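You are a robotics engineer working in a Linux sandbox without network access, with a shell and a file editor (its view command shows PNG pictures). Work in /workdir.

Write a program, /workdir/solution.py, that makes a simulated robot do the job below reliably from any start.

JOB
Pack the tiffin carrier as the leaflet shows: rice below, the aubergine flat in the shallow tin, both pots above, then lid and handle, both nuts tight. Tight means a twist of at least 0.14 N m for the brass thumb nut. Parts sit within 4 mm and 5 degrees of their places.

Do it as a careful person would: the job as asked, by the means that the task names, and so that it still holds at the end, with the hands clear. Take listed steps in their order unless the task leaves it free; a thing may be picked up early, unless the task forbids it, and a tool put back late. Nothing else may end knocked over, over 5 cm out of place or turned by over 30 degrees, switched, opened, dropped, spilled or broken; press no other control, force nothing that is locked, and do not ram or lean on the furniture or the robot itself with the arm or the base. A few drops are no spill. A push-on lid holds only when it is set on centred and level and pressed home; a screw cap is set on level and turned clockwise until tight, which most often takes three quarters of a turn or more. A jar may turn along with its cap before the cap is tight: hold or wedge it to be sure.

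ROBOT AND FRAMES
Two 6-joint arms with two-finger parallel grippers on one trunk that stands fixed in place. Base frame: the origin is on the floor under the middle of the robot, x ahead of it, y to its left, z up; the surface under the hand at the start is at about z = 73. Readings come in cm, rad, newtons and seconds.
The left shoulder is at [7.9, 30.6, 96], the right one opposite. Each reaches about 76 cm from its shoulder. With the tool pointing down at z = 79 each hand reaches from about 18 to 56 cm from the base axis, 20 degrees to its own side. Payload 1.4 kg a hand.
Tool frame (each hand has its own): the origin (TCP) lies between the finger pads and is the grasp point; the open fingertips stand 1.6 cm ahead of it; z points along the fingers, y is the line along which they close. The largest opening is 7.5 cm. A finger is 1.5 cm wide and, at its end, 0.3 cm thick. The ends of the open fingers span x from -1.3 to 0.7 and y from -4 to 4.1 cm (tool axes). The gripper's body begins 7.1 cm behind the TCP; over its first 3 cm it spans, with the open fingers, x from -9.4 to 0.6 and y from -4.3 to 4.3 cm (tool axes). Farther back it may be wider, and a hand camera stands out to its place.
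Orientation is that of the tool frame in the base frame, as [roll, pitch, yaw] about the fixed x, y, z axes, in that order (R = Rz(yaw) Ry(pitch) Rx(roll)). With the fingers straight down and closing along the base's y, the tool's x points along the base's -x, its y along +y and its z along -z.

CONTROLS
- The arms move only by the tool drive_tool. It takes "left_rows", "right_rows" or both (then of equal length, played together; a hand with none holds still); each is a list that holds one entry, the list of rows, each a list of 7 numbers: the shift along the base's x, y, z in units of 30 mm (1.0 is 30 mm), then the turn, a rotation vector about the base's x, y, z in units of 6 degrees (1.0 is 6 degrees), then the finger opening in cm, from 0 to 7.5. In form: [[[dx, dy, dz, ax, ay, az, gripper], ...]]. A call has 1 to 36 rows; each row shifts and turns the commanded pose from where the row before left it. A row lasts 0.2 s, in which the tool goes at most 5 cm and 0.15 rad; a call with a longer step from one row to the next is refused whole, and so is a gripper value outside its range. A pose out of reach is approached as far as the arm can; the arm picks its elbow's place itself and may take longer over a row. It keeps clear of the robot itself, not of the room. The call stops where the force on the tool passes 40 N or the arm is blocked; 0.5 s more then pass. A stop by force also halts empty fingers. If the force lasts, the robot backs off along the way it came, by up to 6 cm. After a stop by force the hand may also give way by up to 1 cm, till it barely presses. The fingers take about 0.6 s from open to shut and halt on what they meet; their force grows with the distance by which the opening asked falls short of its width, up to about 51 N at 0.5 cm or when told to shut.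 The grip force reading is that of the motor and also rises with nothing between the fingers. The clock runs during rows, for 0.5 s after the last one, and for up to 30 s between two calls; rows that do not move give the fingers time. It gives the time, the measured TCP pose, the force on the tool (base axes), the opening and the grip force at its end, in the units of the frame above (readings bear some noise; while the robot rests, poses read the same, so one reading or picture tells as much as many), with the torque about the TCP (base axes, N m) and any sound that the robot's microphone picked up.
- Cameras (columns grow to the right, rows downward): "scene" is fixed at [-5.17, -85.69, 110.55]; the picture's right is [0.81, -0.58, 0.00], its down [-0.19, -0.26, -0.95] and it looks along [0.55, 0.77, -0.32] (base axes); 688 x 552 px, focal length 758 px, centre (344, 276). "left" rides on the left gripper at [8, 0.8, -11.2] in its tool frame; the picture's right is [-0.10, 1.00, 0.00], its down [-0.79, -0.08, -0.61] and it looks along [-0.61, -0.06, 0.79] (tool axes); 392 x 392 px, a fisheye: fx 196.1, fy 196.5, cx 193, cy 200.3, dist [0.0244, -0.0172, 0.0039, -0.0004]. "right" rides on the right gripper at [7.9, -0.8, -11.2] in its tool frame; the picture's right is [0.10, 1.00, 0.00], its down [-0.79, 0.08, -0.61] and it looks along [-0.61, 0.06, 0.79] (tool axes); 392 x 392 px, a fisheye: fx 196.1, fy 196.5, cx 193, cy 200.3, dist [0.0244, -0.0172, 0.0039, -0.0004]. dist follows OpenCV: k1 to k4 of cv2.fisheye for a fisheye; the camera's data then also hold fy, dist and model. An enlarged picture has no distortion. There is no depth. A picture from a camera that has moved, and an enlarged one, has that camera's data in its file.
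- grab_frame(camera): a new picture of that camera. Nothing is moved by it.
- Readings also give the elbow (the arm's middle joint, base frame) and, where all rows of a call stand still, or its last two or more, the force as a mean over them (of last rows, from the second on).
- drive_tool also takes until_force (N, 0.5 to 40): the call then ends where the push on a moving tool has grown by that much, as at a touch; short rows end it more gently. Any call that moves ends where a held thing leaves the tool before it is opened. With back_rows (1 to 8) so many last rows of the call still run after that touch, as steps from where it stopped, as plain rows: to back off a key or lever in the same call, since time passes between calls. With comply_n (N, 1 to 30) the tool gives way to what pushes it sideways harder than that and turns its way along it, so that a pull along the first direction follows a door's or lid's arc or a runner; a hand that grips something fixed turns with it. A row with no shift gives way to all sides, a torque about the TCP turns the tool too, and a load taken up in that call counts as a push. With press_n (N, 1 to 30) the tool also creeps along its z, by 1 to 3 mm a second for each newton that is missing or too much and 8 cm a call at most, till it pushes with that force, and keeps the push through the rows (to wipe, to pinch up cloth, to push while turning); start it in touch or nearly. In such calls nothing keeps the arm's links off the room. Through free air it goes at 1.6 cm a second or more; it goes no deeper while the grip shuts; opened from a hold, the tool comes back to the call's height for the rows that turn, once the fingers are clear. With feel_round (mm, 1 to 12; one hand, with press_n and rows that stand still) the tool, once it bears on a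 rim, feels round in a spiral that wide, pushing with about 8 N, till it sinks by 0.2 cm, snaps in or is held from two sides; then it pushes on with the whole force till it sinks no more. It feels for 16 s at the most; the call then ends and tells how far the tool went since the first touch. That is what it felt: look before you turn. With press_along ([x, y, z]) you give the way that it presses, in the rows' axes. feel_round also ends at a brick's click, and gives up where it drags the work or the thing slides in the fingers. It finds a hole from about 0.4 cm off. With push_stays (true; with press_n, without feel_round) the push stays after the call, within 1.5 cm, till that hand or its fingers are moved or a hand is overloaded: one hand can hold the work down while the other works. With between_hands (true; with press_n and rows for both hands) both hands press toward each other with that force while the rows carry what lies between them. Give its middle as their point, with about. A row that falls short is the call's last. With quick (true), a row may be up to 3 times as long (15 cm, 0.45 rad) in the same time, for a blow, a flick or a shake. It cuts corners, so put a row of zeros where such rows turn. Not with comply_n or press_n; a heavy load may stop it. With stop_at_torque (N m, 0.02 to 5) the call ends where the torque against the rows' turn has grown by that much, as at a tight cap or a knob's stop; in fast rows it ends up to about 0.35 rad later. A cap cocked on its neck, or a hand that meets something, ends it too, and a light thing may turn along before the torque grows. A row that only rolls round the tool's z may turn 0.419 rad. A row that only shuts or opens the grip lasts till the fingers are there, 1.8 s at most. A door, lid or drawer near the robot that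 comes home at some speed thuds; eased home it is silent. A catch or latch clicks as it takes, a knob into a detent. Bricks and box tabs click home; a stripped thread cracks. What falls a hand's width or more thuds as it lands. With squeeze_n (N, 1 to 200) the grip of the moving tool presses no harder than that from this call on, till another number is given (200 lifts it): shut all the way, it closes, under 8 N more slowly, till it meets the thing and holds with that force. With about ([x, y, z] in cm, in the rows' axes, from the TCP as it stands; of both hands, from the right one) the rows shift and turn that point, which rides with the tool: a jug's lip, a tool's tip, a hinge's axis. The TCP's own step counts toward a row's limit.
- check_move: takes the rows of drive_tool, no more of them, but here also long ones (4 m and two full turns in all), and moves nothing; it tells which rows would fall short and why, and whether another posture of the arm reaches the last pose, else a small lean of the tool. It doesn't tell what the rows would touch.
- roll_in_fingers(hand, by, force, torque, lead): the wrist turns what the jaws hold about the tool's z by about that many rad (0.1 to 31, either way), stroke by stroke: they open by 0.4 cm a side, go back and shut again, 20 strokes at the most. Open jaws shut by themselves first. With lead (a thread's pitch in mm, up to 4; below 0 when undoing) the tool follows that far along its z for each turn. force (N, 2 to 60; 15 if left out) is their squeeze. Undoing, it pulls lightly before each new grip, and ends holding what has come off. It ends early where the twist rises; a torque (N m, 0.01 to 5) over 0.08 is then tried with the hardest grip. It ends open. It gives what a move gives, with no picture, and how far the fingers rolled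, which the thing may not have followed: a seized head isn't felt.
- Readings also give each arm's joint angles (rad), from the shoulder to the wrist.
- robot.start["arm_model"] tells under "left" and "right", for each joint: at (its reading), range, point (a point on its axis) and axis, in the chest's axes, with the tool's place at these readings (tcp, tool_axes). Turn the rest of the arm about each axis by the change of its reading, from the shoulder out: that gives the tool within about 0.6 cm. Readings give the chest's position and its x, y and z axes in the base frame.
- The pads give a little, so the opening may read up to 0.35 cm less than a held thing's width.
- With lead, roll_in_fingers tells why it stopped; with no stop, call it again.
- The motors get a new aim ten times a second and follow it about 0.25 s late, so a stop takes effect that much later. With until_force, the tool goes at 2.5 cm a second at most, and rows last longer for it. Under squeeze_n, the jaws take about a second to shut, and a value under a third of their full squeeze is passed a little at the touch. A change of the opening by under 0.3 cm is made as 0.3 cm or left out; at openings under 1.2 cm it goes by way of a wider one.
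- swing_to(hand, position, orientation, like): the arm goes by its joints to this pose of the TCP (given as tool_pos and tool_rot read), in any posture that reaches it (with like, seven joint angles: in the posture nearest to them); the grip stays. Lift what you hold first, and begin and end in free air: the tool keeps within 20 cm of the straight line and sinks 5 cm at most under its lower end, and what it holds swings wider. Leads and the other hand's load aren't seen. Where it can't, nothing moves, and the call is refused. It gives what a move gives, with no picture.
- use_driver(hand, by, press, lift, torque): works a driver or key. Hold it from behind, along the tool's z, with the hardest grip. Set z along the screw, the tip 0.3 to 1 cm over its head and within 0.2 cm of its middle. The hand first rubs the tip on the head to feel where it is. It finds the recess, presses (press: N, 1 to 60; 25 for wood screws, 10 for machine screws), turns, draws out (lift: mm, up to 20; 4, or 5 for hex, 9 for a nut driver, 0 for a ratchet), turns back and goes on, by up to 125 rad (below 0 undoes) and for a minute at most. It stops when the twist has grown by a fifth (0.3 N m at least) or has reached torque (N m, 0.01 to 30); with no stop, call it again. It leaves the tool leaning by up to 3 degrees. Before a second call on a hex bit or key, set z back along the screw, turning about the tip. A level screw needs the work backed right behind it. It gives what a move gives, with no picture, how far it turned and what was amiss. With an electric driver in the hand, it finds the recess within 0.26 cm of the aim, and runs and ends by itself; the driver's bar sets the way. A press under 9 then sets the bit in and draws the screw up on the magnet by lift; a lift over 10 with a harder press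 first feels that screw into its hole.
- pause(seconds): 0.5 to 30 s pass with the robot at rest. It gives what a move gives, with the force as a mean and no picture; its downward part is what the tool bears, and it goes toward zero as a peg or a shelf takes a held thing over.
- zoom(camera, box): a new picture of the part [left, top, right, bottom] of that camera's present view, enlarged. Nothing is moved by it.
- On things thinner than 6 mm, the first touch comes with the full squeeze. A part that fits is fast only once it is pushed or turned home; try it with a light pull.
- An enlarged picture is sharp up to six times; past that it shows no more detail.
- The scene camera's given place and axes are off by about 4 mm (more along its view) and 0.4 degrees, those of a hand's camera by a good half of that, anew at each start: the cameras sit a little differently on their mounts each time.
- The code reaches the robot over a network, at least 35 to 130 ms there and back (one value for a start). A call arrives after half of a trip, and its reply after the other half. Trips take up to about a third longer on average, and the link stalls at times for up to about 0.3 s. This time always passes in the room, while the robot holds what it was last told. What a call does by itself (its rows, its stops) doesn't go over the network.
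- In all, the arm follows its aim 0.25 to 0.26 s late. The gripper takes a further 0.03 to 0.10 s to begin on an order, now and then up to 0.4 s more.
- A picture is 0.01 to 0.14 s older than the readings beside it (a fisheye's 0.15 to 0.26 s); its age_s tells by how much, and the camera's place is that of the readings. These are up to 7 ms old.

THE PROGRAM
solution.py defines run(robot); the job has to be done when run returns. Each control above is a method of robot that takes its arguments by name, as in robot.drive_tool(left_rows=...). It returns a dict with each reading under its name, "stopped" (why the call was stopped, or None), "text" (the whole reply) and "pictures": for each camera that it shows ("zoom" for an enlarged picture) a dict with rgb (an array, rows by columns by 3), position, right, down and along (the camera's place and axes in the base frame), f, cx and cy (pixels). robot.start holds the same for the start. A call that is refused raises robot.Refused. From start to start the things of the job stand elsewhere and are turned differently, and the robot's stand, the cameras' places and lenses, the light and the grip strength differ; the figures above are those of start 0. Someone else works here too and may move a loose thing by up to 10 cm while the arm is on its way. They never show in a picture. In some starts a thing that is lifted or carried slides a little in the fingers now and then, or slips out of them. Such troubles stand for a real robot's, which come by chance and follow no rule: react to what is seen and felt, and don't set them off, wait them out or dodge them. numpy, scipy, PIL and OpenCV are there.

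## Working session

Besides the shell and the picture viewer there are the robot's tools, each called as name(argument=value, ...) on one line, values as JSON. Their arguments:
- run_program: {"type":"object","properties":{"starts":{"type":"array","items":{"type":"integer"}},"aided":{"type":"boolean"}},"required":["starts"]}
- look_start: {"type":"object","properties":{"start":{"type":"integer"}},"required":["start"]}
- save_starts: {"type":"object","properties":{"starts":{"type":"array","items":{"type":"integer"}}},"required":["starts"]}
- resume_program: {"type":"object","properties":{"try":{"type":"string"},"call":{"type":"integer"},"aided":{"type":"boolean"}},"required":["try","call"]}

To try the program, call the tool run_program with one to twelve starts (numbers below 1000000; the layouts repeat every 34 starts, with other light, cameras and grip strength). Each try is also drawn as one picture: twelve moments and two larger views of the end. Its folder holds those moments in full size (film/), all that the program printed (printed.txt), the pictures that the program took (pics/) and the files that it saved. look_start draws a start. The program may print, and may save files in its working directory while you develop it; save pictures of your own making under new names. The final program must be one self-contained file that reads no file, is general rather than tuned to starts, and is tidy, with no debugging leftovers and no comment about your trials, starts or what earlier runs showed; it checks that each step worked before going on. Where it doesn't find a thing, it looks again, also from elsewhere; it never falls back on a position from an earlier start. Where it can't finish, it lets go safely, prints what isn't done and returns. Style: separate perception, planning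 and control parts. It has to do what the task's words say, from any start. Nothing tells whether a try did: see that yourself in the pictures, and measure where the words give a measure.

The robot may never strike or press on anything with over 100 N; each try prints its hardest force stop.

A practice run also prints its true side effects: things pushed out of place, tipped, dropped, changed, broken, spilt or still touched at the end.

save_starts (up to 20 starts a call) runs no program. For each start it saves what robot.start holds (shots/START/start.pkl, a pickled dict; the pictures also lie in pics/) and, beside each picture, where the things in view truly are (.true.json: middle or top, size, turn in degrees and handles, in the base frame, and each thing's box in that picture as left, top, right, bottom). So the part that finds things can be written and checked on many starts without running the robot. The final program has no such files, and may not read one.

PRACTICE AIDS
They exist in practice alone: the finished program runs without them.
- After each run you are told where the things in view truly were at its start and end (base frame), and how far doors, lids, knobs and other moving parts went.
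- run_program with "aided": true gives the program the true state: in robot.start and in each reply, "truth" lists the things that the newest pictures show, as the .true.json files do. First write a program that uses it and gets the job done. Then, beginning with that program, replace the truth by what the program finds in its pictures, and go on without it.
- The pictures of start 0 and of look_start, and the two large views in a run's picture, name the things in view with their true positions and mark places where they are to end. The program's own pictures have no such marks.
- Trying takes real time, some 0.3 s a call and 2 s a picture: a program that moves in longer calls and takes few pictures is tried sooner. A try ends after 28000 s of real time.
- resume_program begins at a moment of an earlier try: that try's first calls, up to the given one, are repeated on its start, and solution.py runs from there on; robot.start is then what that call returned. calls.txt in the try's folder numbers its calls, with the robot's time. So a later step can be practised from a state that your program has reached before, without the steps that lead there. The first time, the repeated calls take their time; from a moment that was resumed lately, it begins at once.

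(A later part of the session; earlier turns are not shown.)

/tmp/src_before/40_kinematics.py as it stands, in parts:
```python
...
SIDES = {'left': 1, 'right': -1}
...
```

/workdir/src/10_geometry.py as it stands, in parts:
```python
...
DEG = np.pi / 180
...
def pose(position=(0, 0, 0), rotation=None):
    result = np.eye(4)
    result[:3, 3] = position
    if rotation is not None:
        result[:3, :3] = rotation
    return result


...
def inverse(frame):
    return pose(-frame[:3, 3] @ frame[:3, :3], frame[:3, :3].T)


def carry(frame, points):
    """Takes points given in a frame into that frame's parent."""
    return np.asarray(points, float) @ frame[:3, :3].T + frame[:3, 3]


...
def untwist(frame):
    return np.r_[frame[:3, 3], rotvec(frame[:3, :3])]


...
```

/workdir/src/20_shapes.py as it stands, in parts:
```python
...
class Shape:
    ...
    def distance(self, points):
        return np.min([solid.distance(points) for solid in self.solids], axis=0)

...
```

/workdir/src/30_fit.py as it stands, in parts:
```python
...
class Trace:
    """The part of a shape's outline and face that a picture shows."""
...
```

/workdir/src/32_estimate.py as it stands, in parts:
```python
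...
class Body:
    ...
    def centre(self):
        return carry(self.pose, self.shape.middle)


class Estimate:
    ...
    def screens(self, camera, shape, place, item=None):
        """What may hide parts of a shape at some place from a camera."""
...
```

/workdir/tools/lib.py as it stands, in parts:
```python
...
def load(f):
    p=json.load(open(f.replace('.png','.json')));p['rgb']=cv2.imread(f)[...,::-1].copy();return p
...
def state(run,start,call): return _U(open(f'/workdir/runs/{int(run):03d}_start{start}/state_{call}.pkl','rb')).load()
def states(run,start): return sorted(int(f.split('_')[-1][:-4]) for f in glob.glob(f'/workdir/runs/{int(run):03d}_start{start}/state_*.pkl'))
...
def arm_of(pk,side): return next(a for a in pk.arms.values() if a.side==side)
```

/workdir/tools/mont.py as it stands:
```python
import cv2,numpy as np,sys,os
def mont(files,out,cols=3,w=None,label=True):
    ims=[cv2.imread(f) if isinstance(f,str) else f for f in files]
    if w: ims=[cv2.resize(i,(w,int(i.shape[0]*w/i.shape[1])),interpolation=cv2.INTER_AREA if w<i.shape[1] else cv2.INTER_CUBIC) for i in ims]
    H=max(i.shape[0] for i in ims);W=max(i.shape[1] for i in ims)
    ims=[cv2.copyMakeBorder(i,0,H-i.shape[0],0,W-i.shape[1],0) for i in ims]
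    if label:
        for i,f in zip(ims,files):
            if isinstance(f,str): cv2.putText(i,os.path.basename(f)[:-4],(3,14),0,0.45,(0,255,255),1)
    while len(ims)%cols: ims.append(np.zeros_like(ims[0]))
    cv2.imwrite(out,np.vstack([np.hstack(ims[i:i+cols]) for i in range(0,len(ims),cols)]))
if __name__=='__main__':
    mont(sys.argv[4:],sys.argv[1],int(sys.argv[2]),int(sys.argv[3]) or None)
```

```bash
cd /workdir && cat src/50_arm.py src/40_kinematics.py; cat tools/replay.py tools/lib.py
```

```text
# =============================================================================
# Control: one arm
# =============================================================================

FAST, CAREFUL, SLOW = 3.2, 2.2, 0.7  # cm a row
TURN_LENGTH = 25.0  # cm of travel that take as long as a turn of one rad
WRIST_SLACK = 1.4 * DEG
STILL, TCP = np.zeros(6), np.zeros(3)


class Setback(Exception):
    """A step did not work out."""


class Arm:
    """Drives one hand through true poses."""

    def __init__(self, robot, estimate, side):
        self.robot, self.estimate, self.side = robot, estimate, side
        self.hand = estimate.add_hand(side, Linkage(robot.start['arm_model'][side], robot.start['chest position']))
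        self.opening, self.torque = OPEN, 0.0
        self.note(robot.start)
        self.eye = Eye(robot, estimate, self.hand)

    def note(self, reply):
        self.hand.opening = reply[f'{self.side}_grip_width']
        self.torque = reply[f'{self.side}_wrist_torque'][2]
        turn = Rotation.from_euler('xyz', reply[f'{self.side}_tool_rot']).as_matrix()
        self.estimate.hand_moved(self.hand, pose(reply[f'{self.side}_tool_pos'], turn))
        return reply.get('stopped')

    def play(self, steps, **options):
        """Sends steps, each a shift and a rotation vector; tells why they were stopped, if they were."""
        rows = [np.r_[step[:3] / 3, step[3:] / (6 * DEG), self.opening].round(5).tolist() for step in steps]
        for first in range(0, len(rows), 36):
            try:
                reply = self.robot.drive_tool(**{f'{self.side}_rows': [rows[first:first + 36]]}, **options)
            except self.robot.Refused as refusal:
                return str(refusal)
            if self.note(reply):
                return reply['stopped']
        return None

    def steps_along(self, path, speed):
        """Steps from the present reading through some true poses, gentle at both ends."""
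        path = [self.hand.pose, *path]
        ways = np.cumsum([0] + [1e-6 + max(np.multiply(gap(*pair), (1, TURN_LENGTH))) for pair in zip(path, path[1:])])
        count = int(ways[-1] / speed) + (2 if ways[-1] > speed else 1)
        paces = np.minimum(np.arange(count) + 1, count - np.arange(count)).clip(max=2)
        places = np.interp(np.cumsum(paces) / paces.sum() * ways[-1], ways, np.arange(len(path)) - 1e-9)
        readings = [self.hand.reading] + [
            self.hand.reading_for(between(*path[int(place):int(place) + 2], place % 1)) for place in places]
        return [np.r_[(new - old)[:3, 3], rotvec(new[:3, :3] @ old[:3, :3].T)]
                for old, new in zip(readings, readings[1:])]

    def follow(self, path, speed, rest=2):
        if stopped := self.play(self.steps_along(path, speed) + [STILL] * rest):
            raise Setback(stopped)

    def nudge(self, centre, shift, yaw):
        """Shifts a point of the tool by the three large joints, since those of the wrist stick."""
        reading = self.hand.reading
        _, axes, points = self.hand.linkage.solve(reading)
        angles = np.zeros(6)
        angles[:3] = np.linalg.solve(np.cross(axes, carry(reading, centre) - points)[:3].T, shift)
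        angles[5] = (angles[0] - yaw) * (abs(yaw) > 0.25 * DEG)
        step = np.r_[angles @ np.cross(axes, reading[:3, 3] - points), angles @ axes]
        if stopped := self.play([step, STILL, STILL]):
            raise Setback(stopped)

    def miss(self, target, centre):
        """The shift of a point of the tool and the turn that are still to be made."""
        return (carry(target, centre) - carry(self.hand.pose, centre),
                rotvec(target[:3, :3] @ self.hand.pose[:3, :3].T))

    def approach(self, target, speed, centre=TCP):
        """Goes straight to a pose, but leaves out a turn that is too small for the wrist."""
        shift, turn = self.miss(target, centre)
        self.follow([target if np.linalg.norm(turn) > WRIST_SLACK else pose(shift) @ self.hand.pose], speed)

    def settle(self, target, tolerance, centre=TCP, reach=1.0, tries=6):
        """Brings the soft arm to a pose, as judged within some reach of a point of the tool.

        Tells how far off it stays.
        """
        for left in range(tries, -1, -1):
            shift, turn = self.miss(target, centre)
            off = np.linalg.norm(np.r_[shift * (1, 1, 0.5), reach * turn[2]])
            crooked = np.linalg.norm(turn) > WRIST_SLACK and left > tries - 3
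            if not left or off < tolerance and not crooked:
                return off
            if crooked or off > 0.5 or shift[2] < -0.4:
                self.approach(target, SLOW if off < 1 else CAREFUL, centre)
            else:
                self.nudge(centre, shift, turn[2] * (reach * abs(turn[2]) > tolerance / 2))

    def swivel(self, axis, angle, speed, **options):
        """Turns the hand clockwise about the z axis of a frame; tells why it was stopped, if it was."""
        path = [axis @ turned(-part) @ inverse(axis) @ self.hand.pose for part in np.linspace(0, angle, 24)]
        return self.play(self.steps_along(path, speed * TURN_LENGTH) + [STILL] * 2, quick=speed > 0.14, **options)

    def feel_in(self):
        """Presses lightly down and feels round until what is held sinks in."""
        down = -self.hand.reading[:3, :3] @ self.hand.pose[2, :3]
        self.play([STILL] * 5, press_n=5, press_along=down.tolist(), feel_round=5)

    def grip(self, opening, squeeze=200):
        if opening != self.opening:
            self.opening = opening
            self.play([STILL] * 2, squeeze_n=squeeze)


# =============================================================================
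# Planning: reach
# =============================================================================

DOWN = np.diag([-1.0, 1.0, -1.0])
SIDES = {'left': 1, 'right': -1}
JOINTS = [0, 1, 3, 4, 5, 6]


def hand_pose(position, yaw=0.0, lean=0.0):
    """Fingers down; yaw turns the hand, lean tips the fingers away from the camera."""
    return pose(position, rot(EZ * yaw) @ DOWN @ rot(-EY * lean))


class Linkage:
    """The joints of one arm, solved in closed form from the tool's pose."""

    def __init__(self, model, chest):
        points = np.array(model['point'])[JOINTS] + chest
        axes = np.array(model['axis'])[JOINTS]
        tool = pose(np.add(model['tcp'], chest), np.array(model['tool_axes']).T)
        wrist = points[5] + axes[5] * ((points[4] - points[5]) @ axes[5])
        self.base = np.r_[points[0, :2], points[1, 2]]
        self.links = np.linalg.norm(np.diff([self.base, *points[1:4], wrist], axis=0), axis=1)
        self.wrist = carry(inverse(tool), wrist)
        angles, own_axes, _ = self.solve(tool)
        sign = np.sign((own_axes * axes).sum(1))[:, None]
        travel = np.array(model['range'])[JOINTS] - np.array(model['at'])[JOINTS, None]
        self.limits = np.sort(angles[:, None] + sign * travel)
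        self.limits[2, 0] = max(self.limits[2, 0], 0.35)  # keeps the elbow bent

    def solve(self, tool):
        """Angle, axis and a point of each joint, for one pose or many."""
        offset, upper, fore, last = self.links
        x, z = tool[..., :3, 0], tool[..., :3, 2]
        wrist = tool[..., :3, 3] + tool[..., :3, :3] @ self.wrist
        out = unit((wrist - self.base) * [1, 1, 0])
        pitch = np.cross(EZ, out)
        link = unit(z - pitch * (z * pitch).sum(-1, keepdims=True))
        swivel = np.cross(pitch, link)
        shoulder, knuckle = self.base + offset * out, wrist - last * link
        ahead, up = ((knuckle - shoulder) * out).sum(-1), (knuckle - shoulder)[..., 2]
        cosine = (ahead ** 2 + up ** 2 - upper ** 2 - fore ** 2) / (2 * upper * fore)
        bend = np.arccos(np.clip(cosine, -1, 1))
        lift = np.arctan2(ahead, up) - np.arctan2(fore * np.sin(bend), upper + fore * np.cos(bend))
        slope = np.arctan2((link * out).sum(-1), link[..., 2]) % (2 * np.pi)
        elbow = shoulder + upper * (out * np.sin(lift)[..., None] + EZ * np.cos(lift)[..., None])
        angles = [np.arctan2(out[..., 1], out[..., 0]), lift, bend, slope - lift - bend,
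                  np.arctan2((np.cross(link, z) * swivel).sum(-1), (link * z).sum(-1)),
                  np.arctan2((np.cross(swivel, x) * z).sum(-1), (swivel * x).sum(-1))]
        return (np.stack(angles, -1),
                np.stack([EZ + 0 * z, pitch, pitch, pitch, swivel, z], -2),
                np.stack([self.base + 0 * z, shoulder, elbow, knuckle, wrist, wrist], -2))


# replay.py RUN START STATE SHAPE [leaflet index]: reruns one step's perception on recorded pictures
from lib import *
import io
exec(open('/workdir/src/90_dev.py').read().replace("cv2.imwrite(f'dbg/","cv2.imwrite(f'/tmp/dbg/"));os.makedirs('/tmp/dbg',exist_ok=True)
class End(Exception):pass
class Replay:
    class Refused(Exception):pass
    def __init__(s,run,start,call):
        s.start,s.cs=calls(run,start);s.i=call;s.op={};D.pic=sum(1 for c in s.cs[:call] if c[2].get('pictures'))
        for c in s.cs[:call]:s.key(c[1],True)
    def key(s,k,keep=False):
        for side in SIDES:
            if side+'_rows' in k:
                o=k[side+'_rows'][0][-1][6]==0;ch=s.op.get(side,False)!=o
                if keep:s.op[side]=o
                return side,ch
        return None,False
    def step(s):
        if s.i>=len(s.cs):raise End
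        c=s.cs[s.i];s.i+=1;D.n=s.i;side,ch=s.key(c[1],True)
        if side:arm_of(s.pk,side).note(c[2]);s.last=D.last=c[2]
        elif not c[2].get('pictures'):raise End
        return c,ch
    def drive_tool(s,**k):
        side,ch=s.key(k)
        for _ in range(99):
            if s.i>=len(s.cs):raise End
            sd,c2=s.key(s.cs[s.i][1])
            if ch and not sd:raise End
            if not sd or c2 and not ch:break
            s.step()
            if c2:break
        return s.last
    def grab_frame(s,camera,box=None):
        for _ in range(99):
            c,ch=s.step()
            if ch:raise End
            if c[2].get('pictures'):
                _flush();D.pic+=1
                if c[1]['camera']!=camera or bool(box)!=(c[0]=='zoom') or box and abs(np.subtract(box,c[1]['box']).reshape(2,2).mean(0)).max()>25:continue
                D.truth=c[2].get('truth');return {'pictures':{'zoom' if box else camera:picture(c)}}
    zoom=grab_frame
def replay(run,start,call,index,show='obs|UNSEEN|confirm|SETB'):
    D.robot=r=Replay(run,start,call);D.log=io.StringIO();D.im=None
    r.pk=pk=_unmerge(_U(open(f'/workdir/runs/{int(run):03d}_start{start}/state_{call}.pkl','rb')).load())
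    r.last=next((c[2] for c in r.cs[:call][::-1] if c[0]=='drive_tool'),r.start)
    Eye.discover=lambda e:0;Planner.parking=lambda *a:NO_MOVE
    Planner.route=lambda s,h,e:[e]
    try:pk.pack(*LEAFLET[index][1:])
    except (End,Setback):pass
    _flush()
    for q in D.log.getvalue().split('\n'):
        if re.search(show,q):print(re.sub(r' t\d+ w\d+ u\d+| y-?[\d.]+| F\[.*','',re.sub(' +',' ',q)))
    return pk
if __name__=='__main__':
    for a in sys.argv[1:]:print(a);replay(*map(int,a.split(':')),**({'show':os.environ['S']} if 'S' in os.environ else {}))
import sys,os,glob,pickle,json,time
os.environ['OMP_NUM_THREADS']='1';os.environ['OPENBLAS_NUM_THREADS']='1'
sys.path.insert(0,'/workdir/tools')
from mont import mont
P={}
for _f in sorted(glob.glob('/workdir/src/[0-8]*.py')): exec(compile(open(_f).read(),_f,'exec'))
np.set_printoptions(suppress=True,linewidth=200,precision=2)
SH={'frame':FRAME,'rice':RICE_TIN,'shallow':SHALLOW_TIN,'deep':DEEP_TIN,'round':ROUND,'dal':DAL_POT,'chutney':CHUTNEY_POT,'lid':LID,'bar':BAR,'nut':NUT,'platter':PLATTER,'board':BOARD}
def shape_of(name):
    for k,v in SH.items():
        if k in name.split(): return v
def true_pose(t):
    s=shape_of(t['name']);c=t['centre']
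    return upright(c[0],c[1],(c[2]-s.height/2) if t['tilt'] else t['foot_top_z'][0],(t['yaw']+(90 if s in(BOARD,PLATTER) else 0))*DEG)
def draw(fit,k=1,im=None):
    v=fit.view
    if im is None:im=cv2.resize((255*(v.rgb[...,::-1]/255)**.7).astype('u1'),None,fx=k,fy=k,interpolation=cv2.INTER_CUBIC)
    tr=fit.trace()
    if tr:
        d,w=tr.offsets(2.5)
        for u,a,b in zip(tr.pixels,d,w):
            cv2.circle(im,tuple((((u+.5)*k-.5)*16).round().astype(int).tolist()),14,(255,255,0) if b>0 and abs(a)<1.5 else (255,0,255),-1,cv2.LINE_AA,4)
    return im
def read_pose(r,s): return pose(r[s+'_tool_pos'],Rotation.from_euler('xyz',r[s+'_tool_rot']).as_matrix())
def load(f):
    p=json.load(open(f.replace('.png','.json')));p['rgb']=cv2.imread(f)[...,::-1].copy();return p
def ortho(v,cam,o,ex,ey,w,h,s):
    u=np.arange(w[0],w[1],1/s);vv=np.arange(h[1],h[0],-1/s);U,V=np.meshgrid(u,vv)
    X=np.array(o)+U[...,None]*ex+V[...,None]*ey;q=v.project(carry(inverse(cam),X))[0].astype('f')
    return cv2.remap(v.rgb[...,::-1].copy(),q[...,0],q[...,1],cv2.INTER_CUBIC)
def grid(im,w,h,s,g=.5):
    im=(255*(im/255)**g).astype('u1');o=im.copy()
    for u in range(int(np.ceil(w[0])),int(w[1])+1):x=int(round((u-w[0])*s));cv2.line(o,(x,0),(x,9999),(255,255,0));cv2.putText(im,str(u),(x+2,12),0,.4,(0,0,255))
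    for u in range(int(np.ceil(h[0])),int(h[1])+1):y=int(round((h[1]-u)*s));cv2.line(o,(0,y),(9999,y),(255,255,0));cv2.putText(im,str(u),(2,y-2),0,.4,(0,0,255))
    return cv2.addWeighted(im,.7,o,.3,0)
def calls(run,start):
    f=open(f'/workdir/runs/{int(run):03d}_start{start}/calls.pkl','rb');st=pickle.load(f);out=[]
    for _ in range(100000):
        try:out.append(pickle.load(f))
        except Exception:break
    return st,out
def picture(c):
    p=dict(list(c[2]['pictures'].values())[0]);p['rgb']=cv2.imdecode(p['rgb'],1);return p
def commands(st,cs,side):
    "(call, commanded pose, reading, rows, reply)"
    T=read_pose(st,side);out=[]
    for i,(n,k,r) in enumerate(cs):
        if side+'_rows' in k:
            rows=np.array(k[side+'_rows'][0]);T=T.copy()
            for x in rows:T[:3,3]+=x[:3]*3;T[:3,:3]=rot(x[3:6]*6*DEG)@T[:3,:3]
            if r['stopped']:T=read_pose(r,side)
            out.append((i+1,T,read_pose(r,side),rows,r))
    return out
class _U(pickle.Unpickler):
    def persistent_load(s, k): return None if k == 'robot' else globals()[k[1:]] if k[0] == 'G' else SH[k]
def state(run,start,call): return _U(open(f'/workdir/runs/{int(run):03d}_start{start}/state_{call}.pkl','rb')).load()
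def states(run,start): return sorted(int(f.split('_')[-1][:-4]) for f in glob.glob(f'/workdir/runs/{int(run):03d}_start{start}/state_*.pkl'))
def pics(cs): return {k+1:c for k,c in enumerate([(*c,i+1) for i,c in enumerate(cs) if c[2].get('pictures')])}
def arm_of(pk,side): return next(a for a in pk.arms.values() if a.side==side)
```

```bash
cd /workdir/tools && cat > /tmp/a.py <<'E'
from lib import *
for c in (58,194,216):
    pk=state(14,26,c)
    for a in pk.arms.values():
        h=a.hand
        print(c,a.side,'err',h.errors[:3],h.errors[3:]/DEG)
        print('   cam',untwist(inverse(h.mount)@a.eye.camera.local)*[1,1,1,57,57,57], 'op',h.opening, h.pose[:3,3], h.reading[:3,3], a.eye.camera.pose[:3,3])
    print([(b.name,b.centre.round(1),b.parent is not None) for b in pk.estimate.things])
a=arm_of(pk,'right');cam=a.eye.camera
nut=pk.estimate.load(a.hand)
for s,f,m in pk.estimate.screens(cam,nut.shape,nut.pose,nut):
    tr=Trace(a.eye.view,nut.shape,inverse(cam.pose)@nut.pose,[(s,f,m)])
    print(s.paint,s.extent,f[:3,3],tr.share, s.distance(carry(inverse(f),np.zeros(3))))
E
PYTHONPATH=. python3 /tmp/a.py; cat ../src/20_shapes.py
```

```text
# =============================================================================
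# Shapes: each stands on the origin of its own frame, with its axis along z
# =============================================================================

TABLE_Z = 73.0
BOARD_HALF, BOARD_HEIGHT = np.array([19.0, 39.0]), 1.2
BOARD_Z = TABLE_Z + BOARD_HEIGHT
ROD_X, ROD_HEIGHT, PLATE_HEIGHT = 7.4, 17.2, 0.5
TIN_RADIUS, TIN_BORE, TIN_FLOOR = 6.25, 6.0, 0.3
EAR_TOP, EAR_BOTTOM = 0.43, 1.43  # below a tin's rim
LID_PLUG, BAR_PLATE = 0.6, 0.3
NUT_SLIP, NUT_HOME, PITCH = 0.9, 1.5, 0.1  # below a rod's tip: where the thread takes a nut, and where it ends
ENDS = (1, -1)


class Shape:
    """The solids of a thing, and the points of its level face that show its paint.

    It looks the same after each of `symmetry` equal turns; 0 means any turn.
    `floor` is the height at which other things may lie on it or in it.
    """

    def __init__(self, solids, radius, height, paint=None, face=(), symmetry=2, roughness=0.015, floor=None):
        self.solids, self.radius, self.height, self.floor = solids, radius, height, floor
        self.paint, self.face = paint, np.reshape(face, (-1, 3))
        self.symmetry, self.roughness = symmetry, roughness
        self.middle = EZ * height / 2
        self.extent = np.hypot(radius, height / 2)

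    def distance(self, points):
        return np.min([solid.distance(points) for solid in self.solids], axis=0)

    def hides(self, eye, points, margin):
        return np.any([solid.hides(eye, points, margin) for solid in self.solids], axis=0)

    def outline(self, eye):
        """Points, their tangents and the number of the curve that each lies on."""
        curves = [curve for solid in self.solids for curve in solid.outline(eye)]
        points, tangents = (np.vstack(part) for part in zip(*curves))
        return points, tangents, np.repeat(np.arange(len(curves)), [len(c[0]) for c in curves])

    def skin(self):
        """Points all over the surface."""
        return np.vstack([solid.skin() for solid in self.solids])

    def spread(self, across, up, tilt, turn):
        """The covariance of a pose that is unsure by so many cm and degrees."""
        return spread_of(across, up, tilt, turn if self.symmetry else 0.01)

    def vagueness(self, eye):
        """The covariance that a rough outline leaves to a fit: along the line of sight, and in tilt."""
        share, shift = self.roughness / self.radius, adjoint(pose(self.middle))
        result = spread_of(0.015, 0.015, max(0.05, 100 * share - 0.15), 0.05)
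        result[:3, :3] += share ** 2 * np.outer(eye - self.middle, eye - self.middle)
        return shift @ result @ shift.T

    def joined(self, other, frame):
        """This shape with another one fixed to it."""
        face, floor = (carry(frame, other.face), frame[2, 3] + other.floor) if other.floor else (self.face, self.floor)
        return Shape(self.solids + [solid.moved(frame) for solid in other.solids], self.radius,
                     max(self.height, frame[2, 3] + other.height), 'any', face, floor=floor)


def spread_of(across, up, tilt, turn):
    return np.diag(np.square([across, across, up, tilt * DEG, tilt * DEG, turn * DEG]))


def at_rod(end, height=0.0):
    return pose((end * ROD_X, 0, height))


def disc(radius, height):
    return np.vstack([ring(radius, height, 20), ring(0.6 * radius, height, 10)])


def strip(xs, ys, height):
    return np.array([(x, y, height) for x in xs for y in ys])


def slab(half, bottom, top):
    rim = [(x * half[0], y * half[1], top) for x, y in ((1, 1), (1, -1), (-1, -1), (-1, 1), (1, 1))]
    return box((-half[0], half[0]), (-half[1], half[1]), (bottom, top), rim)


def flat_shape(half, height, paint):
    spots = np.linspace(-0.85, 0.85, 8)
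    return Shape([slab(half, 0, height)], np.hypot(*half), height, paint,
                 strip(half[0] * spots, half[1] * spots, height), roughness=0.05, floor=height)


def rod_solids(end):
    return [Tube(0.3, PLATE_HEIGHT, 14.8, 'S', frame=at_rod(end)),
            Tube(0.3, 14.8, ROD_HEIGHT - 0.12, 'S', frame=at_rod(end)),
            Tube(0.23, ROD_HEIGHT - 0.12, ROD_HEIGHT, 'T', frame=at_rod(end))]


def frame_shape():
    solids = [Tube(6.6, 0, PLATE_HEIGHT, 'T')]
    for end in ENDS:
        tab = [(end * x, y, PLATE_HEIGHT) for x, y in ((6.6, 1.2), (8.6, 1.2), (8.6, -1.2), (6.6, -1.2))]
        solids += [box((end * 6.3, end * 8.6), (-1.2, 1.2), (0, PLATE_HEIGHT + 0.04), tab),
                   *rod_solids(end)]
    return Shape(solids, 8.7, ROD_HEIGHT, 'steel', disc(6.1, PLATE_HEIGHT), floor=PLATE_HEIGHT)


def tin_shape(height, paint='empty', filled=TIN_FLOOR):
    solids = [Tube(TIN_RADIUS, 0, height - 0.03, 'Tt', TIN_BORE), Tube(5.96, 0, filled, 'T')]
    ear = (height - EAR_BOTTOM, height - EAR_TOP)
    for end in ENDS:
        solids += [Tube(0.95, *ear, 'Tt', 0.405, at_rod(end)),
                   box((end * 6.2, end * 6.7), (-0.5, 0.5), (ear[0], ear[1] + 0.05))]
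    return Shape(solids, 8.4, height, paint, disc(5.6, height), floor=filled)


def pot_shape(paint):
    return Shape([Tube(2.8, 0, 3.3, 'tBS', 2.6), Tube(2.6, 0, 2.0)], 2.8, 3.4,
                 paint, disc(2.25, 3.4), symmetry=0)


def bar_shape():
    plate, across = slab((8.6, 1.2), 0, BAR_PLATE), pose(EZ * 4.25, rot(EY * np.pi / 2))
    solids = [Hull(plate.corners, [*plate.edges, *plate.edges * (1, 1, 0), *plate.corners.reshape(-1, 2, 3)]),
              Tube(0.75, -1.9, 1.9, 'STB', frame=across), Tube(0.3, -3.0, 3.0, frame=across)]
    for end in ENDS:
        solids += [Tube(0.46, BAR_PLATE - 0.01, BAR_PLATE, 'T', frame=at_rod(end)),
                   Tube(0.31, BAR_PLATE, 3.3, 'S', frame=pose(EX * end * 3.0))]
    return Shape(solids, 8.7, 5.0, 'steel',
                 strip((-8.2, -6.4, -4.6, 4.6, 6.4, 8.2), (-0.7, 0.7), BAR_PLATE))


# A finger's cross-sections in the tool's frame: z, least x, greatest x, thickness.
FINGER = [(1.57, -0.65, 0.4, 0.22), (0.0, -1.9, 0.5, 0.48), (-1.4, -2.85, 0.55, 0.72),
          (-3.3, -4.0, 0.6, 1.52), (-4.8, -9.4, 0.6, 2.2), (-6.5, -9.4, 0.6, 2.5)]


@cache
def hand_shape(opening):
    """The gripper in the tool's frame."""
    solids = [box((-9.4, 0.6), (-4.5, 4.5), (-8.4, -6.5)), Tube(3.2, -27, -8.4, frame=pose(-4.4 * EX)),
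              box((6.7, 10.0), (-2.2, 2.2), (-13.7, -12.0))]
    for end, pair in itertools.product(ENDS, zip(FINGER[:-1], FINGER[1:])):
        near, far = ([(x, end * (opening / 2 + y), z) for x, y in
                      ((back, 0), (back, 0.6 * thick), (front, thick), (front, 0))]
                     for z, back, front, thick in pair)
        edges = [(near[0], far[0]), (near[2], far[2])] if far[0][2] > -4 else []
        if pair[0] is FINGER[0]:
            edges.append((near[3], near[2]))
        solids.append(Hull(near + far, edges))
    shape = Shape(solids, 11.0, 30.0)
    shape.middle = -12 * EZ
    return shape


# The robot's own stand in the base frame; the table, leaflet and shelf in the board's frame.
STAND = Shape([box((-20, 16), (-44, 44), (80, 86.5))], 200.0, 100.0)
FURNITURE = Shape([box((-40, 80), (-90, 90), (-20, 0)), box((22, 50), (-21, 21), (0, 27)),
                   box((-40, 80), (-90, -57), (0, 90))], 200.0, 100.0)
BOARD = flat_shape(BOARD_HALF, BOARD_HEIGHT, 'board')
PLATTER = flat_shape((11.75, 3.7), 0.6, 'china')
FIXED = (BOARD, PLATTER)
FRAME = frame_shape()
RICE_TIN, SHALLOW_TIN, DEEP_TIN = tin_shape(4.8, 'rice', 3.05), tin_shape(3.0), tin_shape(4.8)
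ROUND = Shape([Tube(2.38, 0, 1.7, 'TBS')], 2.45, 1.7, 'aubergine', disc(1.9, 1.7), 0, 0.06)
DAL_POT, CHUTNEY_POT = pot_shape('dal'), pot_shape('chutney')
LID = Shape([Tube(6.35, LID_PLUG, 0.75, 'T'), Tube(5.9, 0, LID_PLUG), Tube(0.75, 0.75, 1.55),
             Tube(1.3, 1.55, 2.43, 'TS'), Tube(0.6, 2.43, 2.7)], 6.35, 2.7,
            'steel', disc(5.9, 0.75), symmetry=0, floor=0.75)
BAR = bar_shape()
NUT = Shape([Tube(1.22, 0.6, 1.6, 'TBt', 0.32), Tube(1.28, 0.7, 1.5, 'S', 1.27), Tube(0.7, 0, 0.6, 'BS')],
            1.3, 1.6, 'brass', np.vstack([(0, 1.0, 1.6), disc(0.85, 1.2)]), 0, 0.05)

# The leaflet's steps: each part with its place in the frame.
SHALLOW_Z = PLATE_HEIGHT + RICE_TIN.height
DEEP_Z = SHALLOW_Z + SHALLOW_TIN.height
LID_Z = DEEP_Z + DEEP_TIN.height - LID_PLUG
BAR_Z = LID_Z + LID.height
LEAFLET = [
    ('rice tin', RICE_TIN, pose(EZ * PLATE_HEIGHT)),
    ('shallow tin', SHALLOW_TIN, pose(EZ * SHALLOW_Z)),
    *(('aubergine round', ROUND, pose((y, x, z))) for x, y, z in ring(3.15, SHALLOW_Z + TIN_FLOOR, 3)[::-1]),
    ('deep tin', DEEP_TIN, pose(EZ * DEEP_Z)),
    ('dal pot', DAL_POT, pose((-2.96, 0, DEEP_Z + TIN_FLOOR))),
    ('chutney pot', CHUTNEY_POT, pose((2.96, 0, DEEP_Z + TIN_FLOOR))),
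    ('lid', LID, pose(EZ * LID_Z)),
    ('handle', BAR, pose(EZ * BAR_Z)),
    *(('nut', NUT, at_rod(end, ROD_HEIGHT - NUT_SLIP)) for end in ENDS),
]
PACKED = FRAME.joined(Shape([Tube(6.4, 0, BAR_Z)], 6.4, BAR_Z), np.eye(4))
# For the parts that go over the rods, the points at which their holes begin.
HOLES = {NUT: np.zeros((1, 3)), BAR: ring(ROD_X, 0, 2),
         **{tin: ring(ROD_X, tin.height - EAR_BOTTOM, 2) for tin in (RICE_TIN, SHALLOW_TIN, DEEP_TIN)}}

Traceback (most recent call last):
  File "/tmp/a.py", line 1, in <module>
    from lib import *
  File "/workdir/tools/lib.py", line 4, in <module>
    from mont import mont
  File "/workdir/tools/mont.py", line 1, in <module>
    import cv2,numpy as np,sys,os
ModuleNotFoundError: No module named 'cv2'
```

```bash
cd /workdir/tools && echo $PYTHONPATH; cp /tmp/a.py _a.py && python3 _a.py
```

```text
58 left err [ 0.48 -0.04 -0.14] [ 0.18 -0.91 -0.07 -0.96  0.48 -1.17  1.12 -1.37 -0.51  0.    0.07  1.16  0.49  2.05  0.   -0.09 -0.02  0.17 -0.24 -0.13  0.08 -0.01  0.01  0.05 -0.08 -0.05  0.05]
   cam [-0.14  0.08  0.22 -0.11 -0.05 -0.1 ] op 7.45 [26.17 19.14 99.07] [26.2  19.18 99.55] [24.11 32.46 99.25]
58 right err [ 0.41 -0.08 -0.35] [ 0.03 -0.65 -0.09 -1.25  0.04 -0.2   2.27 -1.75 -0.03  0.    0.11  0.57  1.56  1.41  0.01 -0.01  0.02 -0.05  0.26  0.08 -0.01 -0.01  0.01  0.    0.03 -0.03  0.02]
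   cam [ 0.04  0.09 -0.95 -0.13 -0.04  0.05] op 4.49 [27.54 -2.59 95.3 ] [27.63 -1.26 95.76] [ 20.33 -11.14 104.63]
[('board', array([41.1, -7. , 73.5]), False), ('platter', array([38.4, 27.4, 74.5]), False), ('frame', array([31.4, -8.9, 82.9]), False), ('aubergine round', array([46.3, 27.2, 75.6]), False), ('aubergine round', array([39. , 33.5, 74.9]), False), ('aubergine round', array([35.9, 25.5, 75.6]), False), ('dal pot', array([ 58. , -45.9,  75.9]), False), ('chutney pot', array([ 28.8, -46.9,  75.4]), False), ('nut', array([ 26.1, -38.8,  74.9]), False), ('nut', array([27.7, -2.5, 91.4]), True), ('handle', array([31.5, -8.7, 92. ]), True)]
194 left err [ 0.47 -0.04 -0.14] [ 0.18 -0.9  -0.07 -0.93  0.51 -1.19  1.12 -1.37 -0.51  0.    0.04  1.18  0.51  2.05  0.01 -0.1   0.02  0.16 -0.23 -0.13  0.04 -0.01  0.02  0.05 -0.04 -0.06  0.01]
   cam [-0.14  0.07  0.22 -0.12 -0.06 -0.1 ] op 7.45 [26.13 19.14 99.06] [26.19 19.18 99.56] [24.06 32.46 99.24]
194 right err [ 0.44 -0.1  -0.36] [ 0.02 -0.7  -0.09 -1.21  0.03 -0.1   2.21 -1.72  0.03  0.    0.14  0.51  1.57  1.1   0.01 -0.    0.    0.   -0.    0.    0.    0.    0.    0.    0.    0.    0.  ]
   cam [ 0.04  0.11 -0.96 -0.07 -0.02  0.06] op 4.47 [27.9  -2.62 94.86] [27.81 -1.35 95.38] [ 35.9   -5.48 106.72]
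[('board', array([41.1, -7. , 73.5]), False), ('platter', array([38.4, 27.4, 74.5]), False), ('frame', array([31.2, -8.4, 82.9]), False), ('aubergine round', array([46.3, 27.2, 75.6]), False), ('aubergine round', array([39. , 33.5, 74.9]), False), ('aubergine round', array([35.9, 25.5, 75.6]), False), ('dal pot', array([ 58. , -45.8,  75.9]), False), ('chutney pot', array([ 28.8, -46.9,  75.4]), False), ('nut', array([ 26.1, -38.8,  74.9]), False), ('nut', array([27.8, -1.7, 90.8]), True), ('handle', array([31.2, -8.2, 92. ]), True)]
216 left err [ 0.5  -0.03 -0.14] [ 0.18 -0.9  -0.07 -0.9   0.51 -1.19  1.12 -1.37 -0.51  0.    0.04  1.17  0.51  2.05  0.01 -0.1   0.02  0.15 -0.21 -0.13  0.04 -0.01  0.02  0.05 -0.02 -0.06 -0.01]
   cam [-0.14  0.07  0.22 -0.12 -0.06 -0.1 ] op 7.45 [26.15 19.17 99.06] [26.19 19.18 99.56] [24.08 32.48 99.24]
216 right err [ 0.5  -0.08 -0.36] [ 0.02 -0.7  -0.09 -1.18  0.02 -0.1   2.21 -1.72  0.03  0.    0.14  0.51  1.56  1.09  0.01 -0.    0.    0.   -0.    0.    0.    0.    0.    0.    0.    0.    0.  ]
   cam [ 0.04  0.11 -0.96 -0.06 -0.02  0.06] op 2.52 [ 34.38 -15.15  94.58] [ 34.8  -14.32  94.89] [ 24.09 -17.97 104.52]
[('board', array([41.2, -7. , 73.5]), False), ('platter', array([38.4, 27.4, 74.5]), False), ('frame', array([31.2, -8.6, 82.9]), False), ('aubergine round', array([46.4, 27.2, 75.6]), False), ('aubergine round', array([39. , 33.6, 74.9]), False), ('aubergine round', array([35.9, 25.5, 75.6]), False), ('dal pot', array([ 58.1, -45.8,  75.9]), False), ('chutney pot', array([ 28.8, -46.9,  75.4]), False), ('nut', array([ 34.5, -15. ,  93.4]), True), ('nut', array([27.9, -1.8, 90.7]), True), ('handle', array([31.2, -8.3, 92. ]), True)]
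None 206.15528128088303 [ 27.84 -90.25  53.92] 1.0 18.02138425289816
None 18.601075237738275 [ 0.   -0.63 14.57] 0.0 0.09873631604343025
any 12.233151678941939 [  7.91 -16.55  26.75] 1.0 16.773984240280527
steel 9.052071586106685 [ 7.57 -4.89 16.98] 1.0 14.75038173508453
```

```bash
cd /workdir/tools && cat > _a.py <<'E'
from lib import *
for s in (0,1,4,8,12,14,16,17,20,25,26):
    if not os.path.isdir(f'/workdir/runs/010_start{s}'): continue
    ss=states(10,s)
    for side in SIDES:
        out=[]
        for c in [ss[0],ss[1],ss[len(ss)//3],ss[2*len(ss)//3],ss[-1]]:
            pk=state(10,s,c);a=arm_of(pk,side);h=a.hand
            e=untwist(inverse(h.mount)@a.eye.camera.local)
            out.append(f"{c}:{e[:3]} sz{pk.estimate.covariance[a.eye.camera.slot,a.eye.camera.slot][2,2]**.5:.2f}")
        print(s,side[0],' '.join(out))
E
python3 _a.py
```

```text
0 l 58:[ 0.19  0.09 -0.18] sz0.04 82:[ 0.24  0.08 -0.19] sz0.04 105:[ 0.25  0.07 -0.19] sz0.04 206:[ 0.21  0.06 -0.25] sz0.03 312:[ 0.21  0.06 -0.24] sz0.03
0 r 58:[ 0.   -0.    0.15] sz0.04 82:[ 0.04 -0.04  0.14] sz0.04 105:[ 0.01 -0.05  0.12] sz0.04 206:[-0.01 -0.04  0.11] sz0.03 312:[-0.02 -0.03  0.1 ] sz0.03
1 l 40:[-0.04 -0.04 -0.28] sz0.04 66:[-0.05 -0.03 -0.3 ] sz0.04 136:[ 0.02 -0.05 -0.34] sz0.04 278:[ 0.03 -0.03 -0.35] sz0.03 384:[ 0.01 -0.03 -0.39] sz0.03
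1 r 40:[0.11 0.13 0.35] sz0.04 66:[0.09 0.17 0.33] sz0.04 136:[0.08 0.17 0.34] sz0.04 278:[0.06 0.15 0.35] sz0.04 384:[0.1  0.13 0.33] sz0.03
4 l 49:[ 0.07  0.12 -0.32] sz0.04 72:[ 0.1   0.11 -0.33] sz0.04 146:[ 0.05  0.12 -0.35] sz0.03 295:[ 0.05  0.1  -0.33] sz0.03 472:[ 0.07  0.12 -0.34] sz0.03
4 r 49:[ 0.05 -0.04 -0.29] sz0.04 72:[ 0.09 -0.02 -0.29] sz0.04 146:[ 0.04  0.   -0.34] sz0.03 295:[ 0.01  0.02 -0.35] sz0.03 472:[ 0.01 -0.   -0.38] sz0.03
12 l 66:[ 0.05 -0.   -0.61] sz0.04 92:[ 0.05 -0.02 -0.62] sz0.04 143:[ 0.02 -0.01 -0.68] sz0.04 236:[ 0.01 -0.05 -0.69] sz0.04 284:[ 0.02 -0.06 -0.71] sz0.03
12 r 66:[-0.01 -0.04 -0.19] sz0.04 92:[ 0.02 -0.02 -0.24] sz0.04 143:[ 0.04  0.01 -0.24] sz0.04 236:[ 0.03  0.01 -0.23] sz0.04 284:[ 0.03  0.   -0.23] sz0.04
16 l 46:[-0.06  0.07 -0.02] sz0.04 69:[-0.04  0.08 -0.04] sz0.03 96:[-0.04  0.07 -0.04] sz0.03 190:[-0.06  0.06 -0.03] sz0.03 279:[-0.04  0.05 -0.01] sz0.03
16 r 46:[0.04 0.18 0.12] sz0.04 69:[0.1  0.16 0.11] sz0.04 96:[0.08 0.15 0.1 ] sz0.04 190:[0.07 0.17 0.08] sz0.04 279:[0.04 0.18 0.04] sz0.03
20 l 47:[-0.   -0.05  0.34] sz0.04 73:[ 0.02 -0.06  0.32] sz0.03 198:[ 0.01 -0.04  0.32] sz0.03 461:[ 0.02 -0.06  0.32] sz0.03 640:[ 0.02 -0.07  0.32] sz0.03
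20 r 47:[ 0.12 -0.03  0.11] sz0.04 73:[ 0.16 -0.03  0.09] sz0.04 198:[ 0.17 -0.02  0.06] sz0.03 461:[ 0.16 -0.    0.03] sz0.03 640:[ 0.16 -0.03  0.03] sz0.03
25 l 50:[-0.12  0.07 -0.44] sz0.04 76:[-0.04  0.04 -0.44] sz0.04 198:[-0.03  0.05 -0.46] sz0.04 412:[-0.01  0.04 -0.47] sz0.03 595:[-0.01  0.04 -0.47] sz0.03
25 r 50:[ 0.05  0.27 -0.02] sz0.04 76:[ 0.05  0.25 -0.03] sz0.04 198:[ 0.09  0.28 -0.08] sz0.03 412:[ 0.07  0.29 -0.1 ] sz0.03 595:[ 0.08  0.3  -0.14] sz0.03
26 l 86:[-0.19  0.09  0.19] sz0.04 110:[-0.14  0.08  0.21] sz0.03 162:[-0.14  0.09  0.19] sz0.03 298:[-0.14  0.08  0.21] sz0.03 402:[-0.13  0.07  0.21] sz0.03
26 r 86:[ 0.02  0.05 -0.91] sz0.04 110:[ 0.02  0.05 -0.92] sz0.04 162:[ 0.05  0.08 -0.94] sz0.03 298:[ 0.04  0.09 -0.95] sz0.03 402:[ 0.04  0.08 -0.93] sz0.03
```

```bash
cd /workdir && cat src/10_geometry.py | sed -n '1,400p' | grep -n "def hides" -A14; cat tools/ed.py
```

```text
170:    def hides(self, eye, points, margin):
171-        """Which lines of sight pass through the tube, grown by a margin."""
172-        start = carry(self.inverse, points)
173-        ray = carry(self.inverse, eye) - start + 1e-9
174-        ends = (np.array([[self.bottom - margin], [self.top + margin]]) - start[:, 2]) / ray[:, 2]
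175-        a = (ray[:, :2] ** 2).sum(1)
176-        b = (ray[:, :2] * start[:, :2]).sum(1)
177-        c = (start[:, :2] ** 2).sum(1)
178-        root = np.sqrt(np.maximum(b * b - a * (c - (self.radius + margin) ** 2), 0))
179-        enter = np.maximum(np.maximum(ends.min(0), (-b - root) / a), 0)
180-        leave = np.minimum(np.minimum(ends.max(0), (-b + root) / a), 1)
181-        widest = np.maximum((a * enter + 2 * b) * enter, (a * leave + 2 * b) * leave) + c
182-        return (enter < leave) & (widest > max(self.bore - margin, 0) ** 2)
183-
184-    def skin(self):
--
215:    def hides(self, eye, points, margin):
216-        outside = points @ self.planes[:, :3].T + self.planes[:, 3] - margin
217-        slope = (eye - points) @ self.planes[:, :3].T + 1e-9
218-        crossing = -outside / slope
219-        enter = np.where(slope < 0, crossing, 0).max(1).clip(0)
220-        leave = np.where(slope > 0, crossing, 1).min(1).clip(max=1)
221-        return enter < leave
222-
223-    def skin(self):
224-        ends = np.array(list(itertools.combinations(self.corners, 2)))
225-        return np.linspace(ends[:, 0], ends[:, 1], 2 + int(np.ptp(self.corners, axis=0).max() / 3)).reshape(-1, 3)
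226-
227-    def distance(self, points):
228-        return (points @ self.planes[:, :3].T + self.planes[:, 3]).max(-1)
229-
def sub(f,a,b):
    f='/workdir/'+f;s=open(f).read();assert s.count(a)==1,(f,a,s.count(a));open(f,'w').write(s.replace(a,b))
def span(f,a,z,b):
    "replace from the start of a up to (not including) z"
    f='/workdir/'+f;s=open(f).read();assert s.count(a)==1,(f,a,s.count(a));i=s.index(a);j=s.index(z,i+1) if z else len(s);open(f,'w').write(s[:i]+b+s[j:])
```

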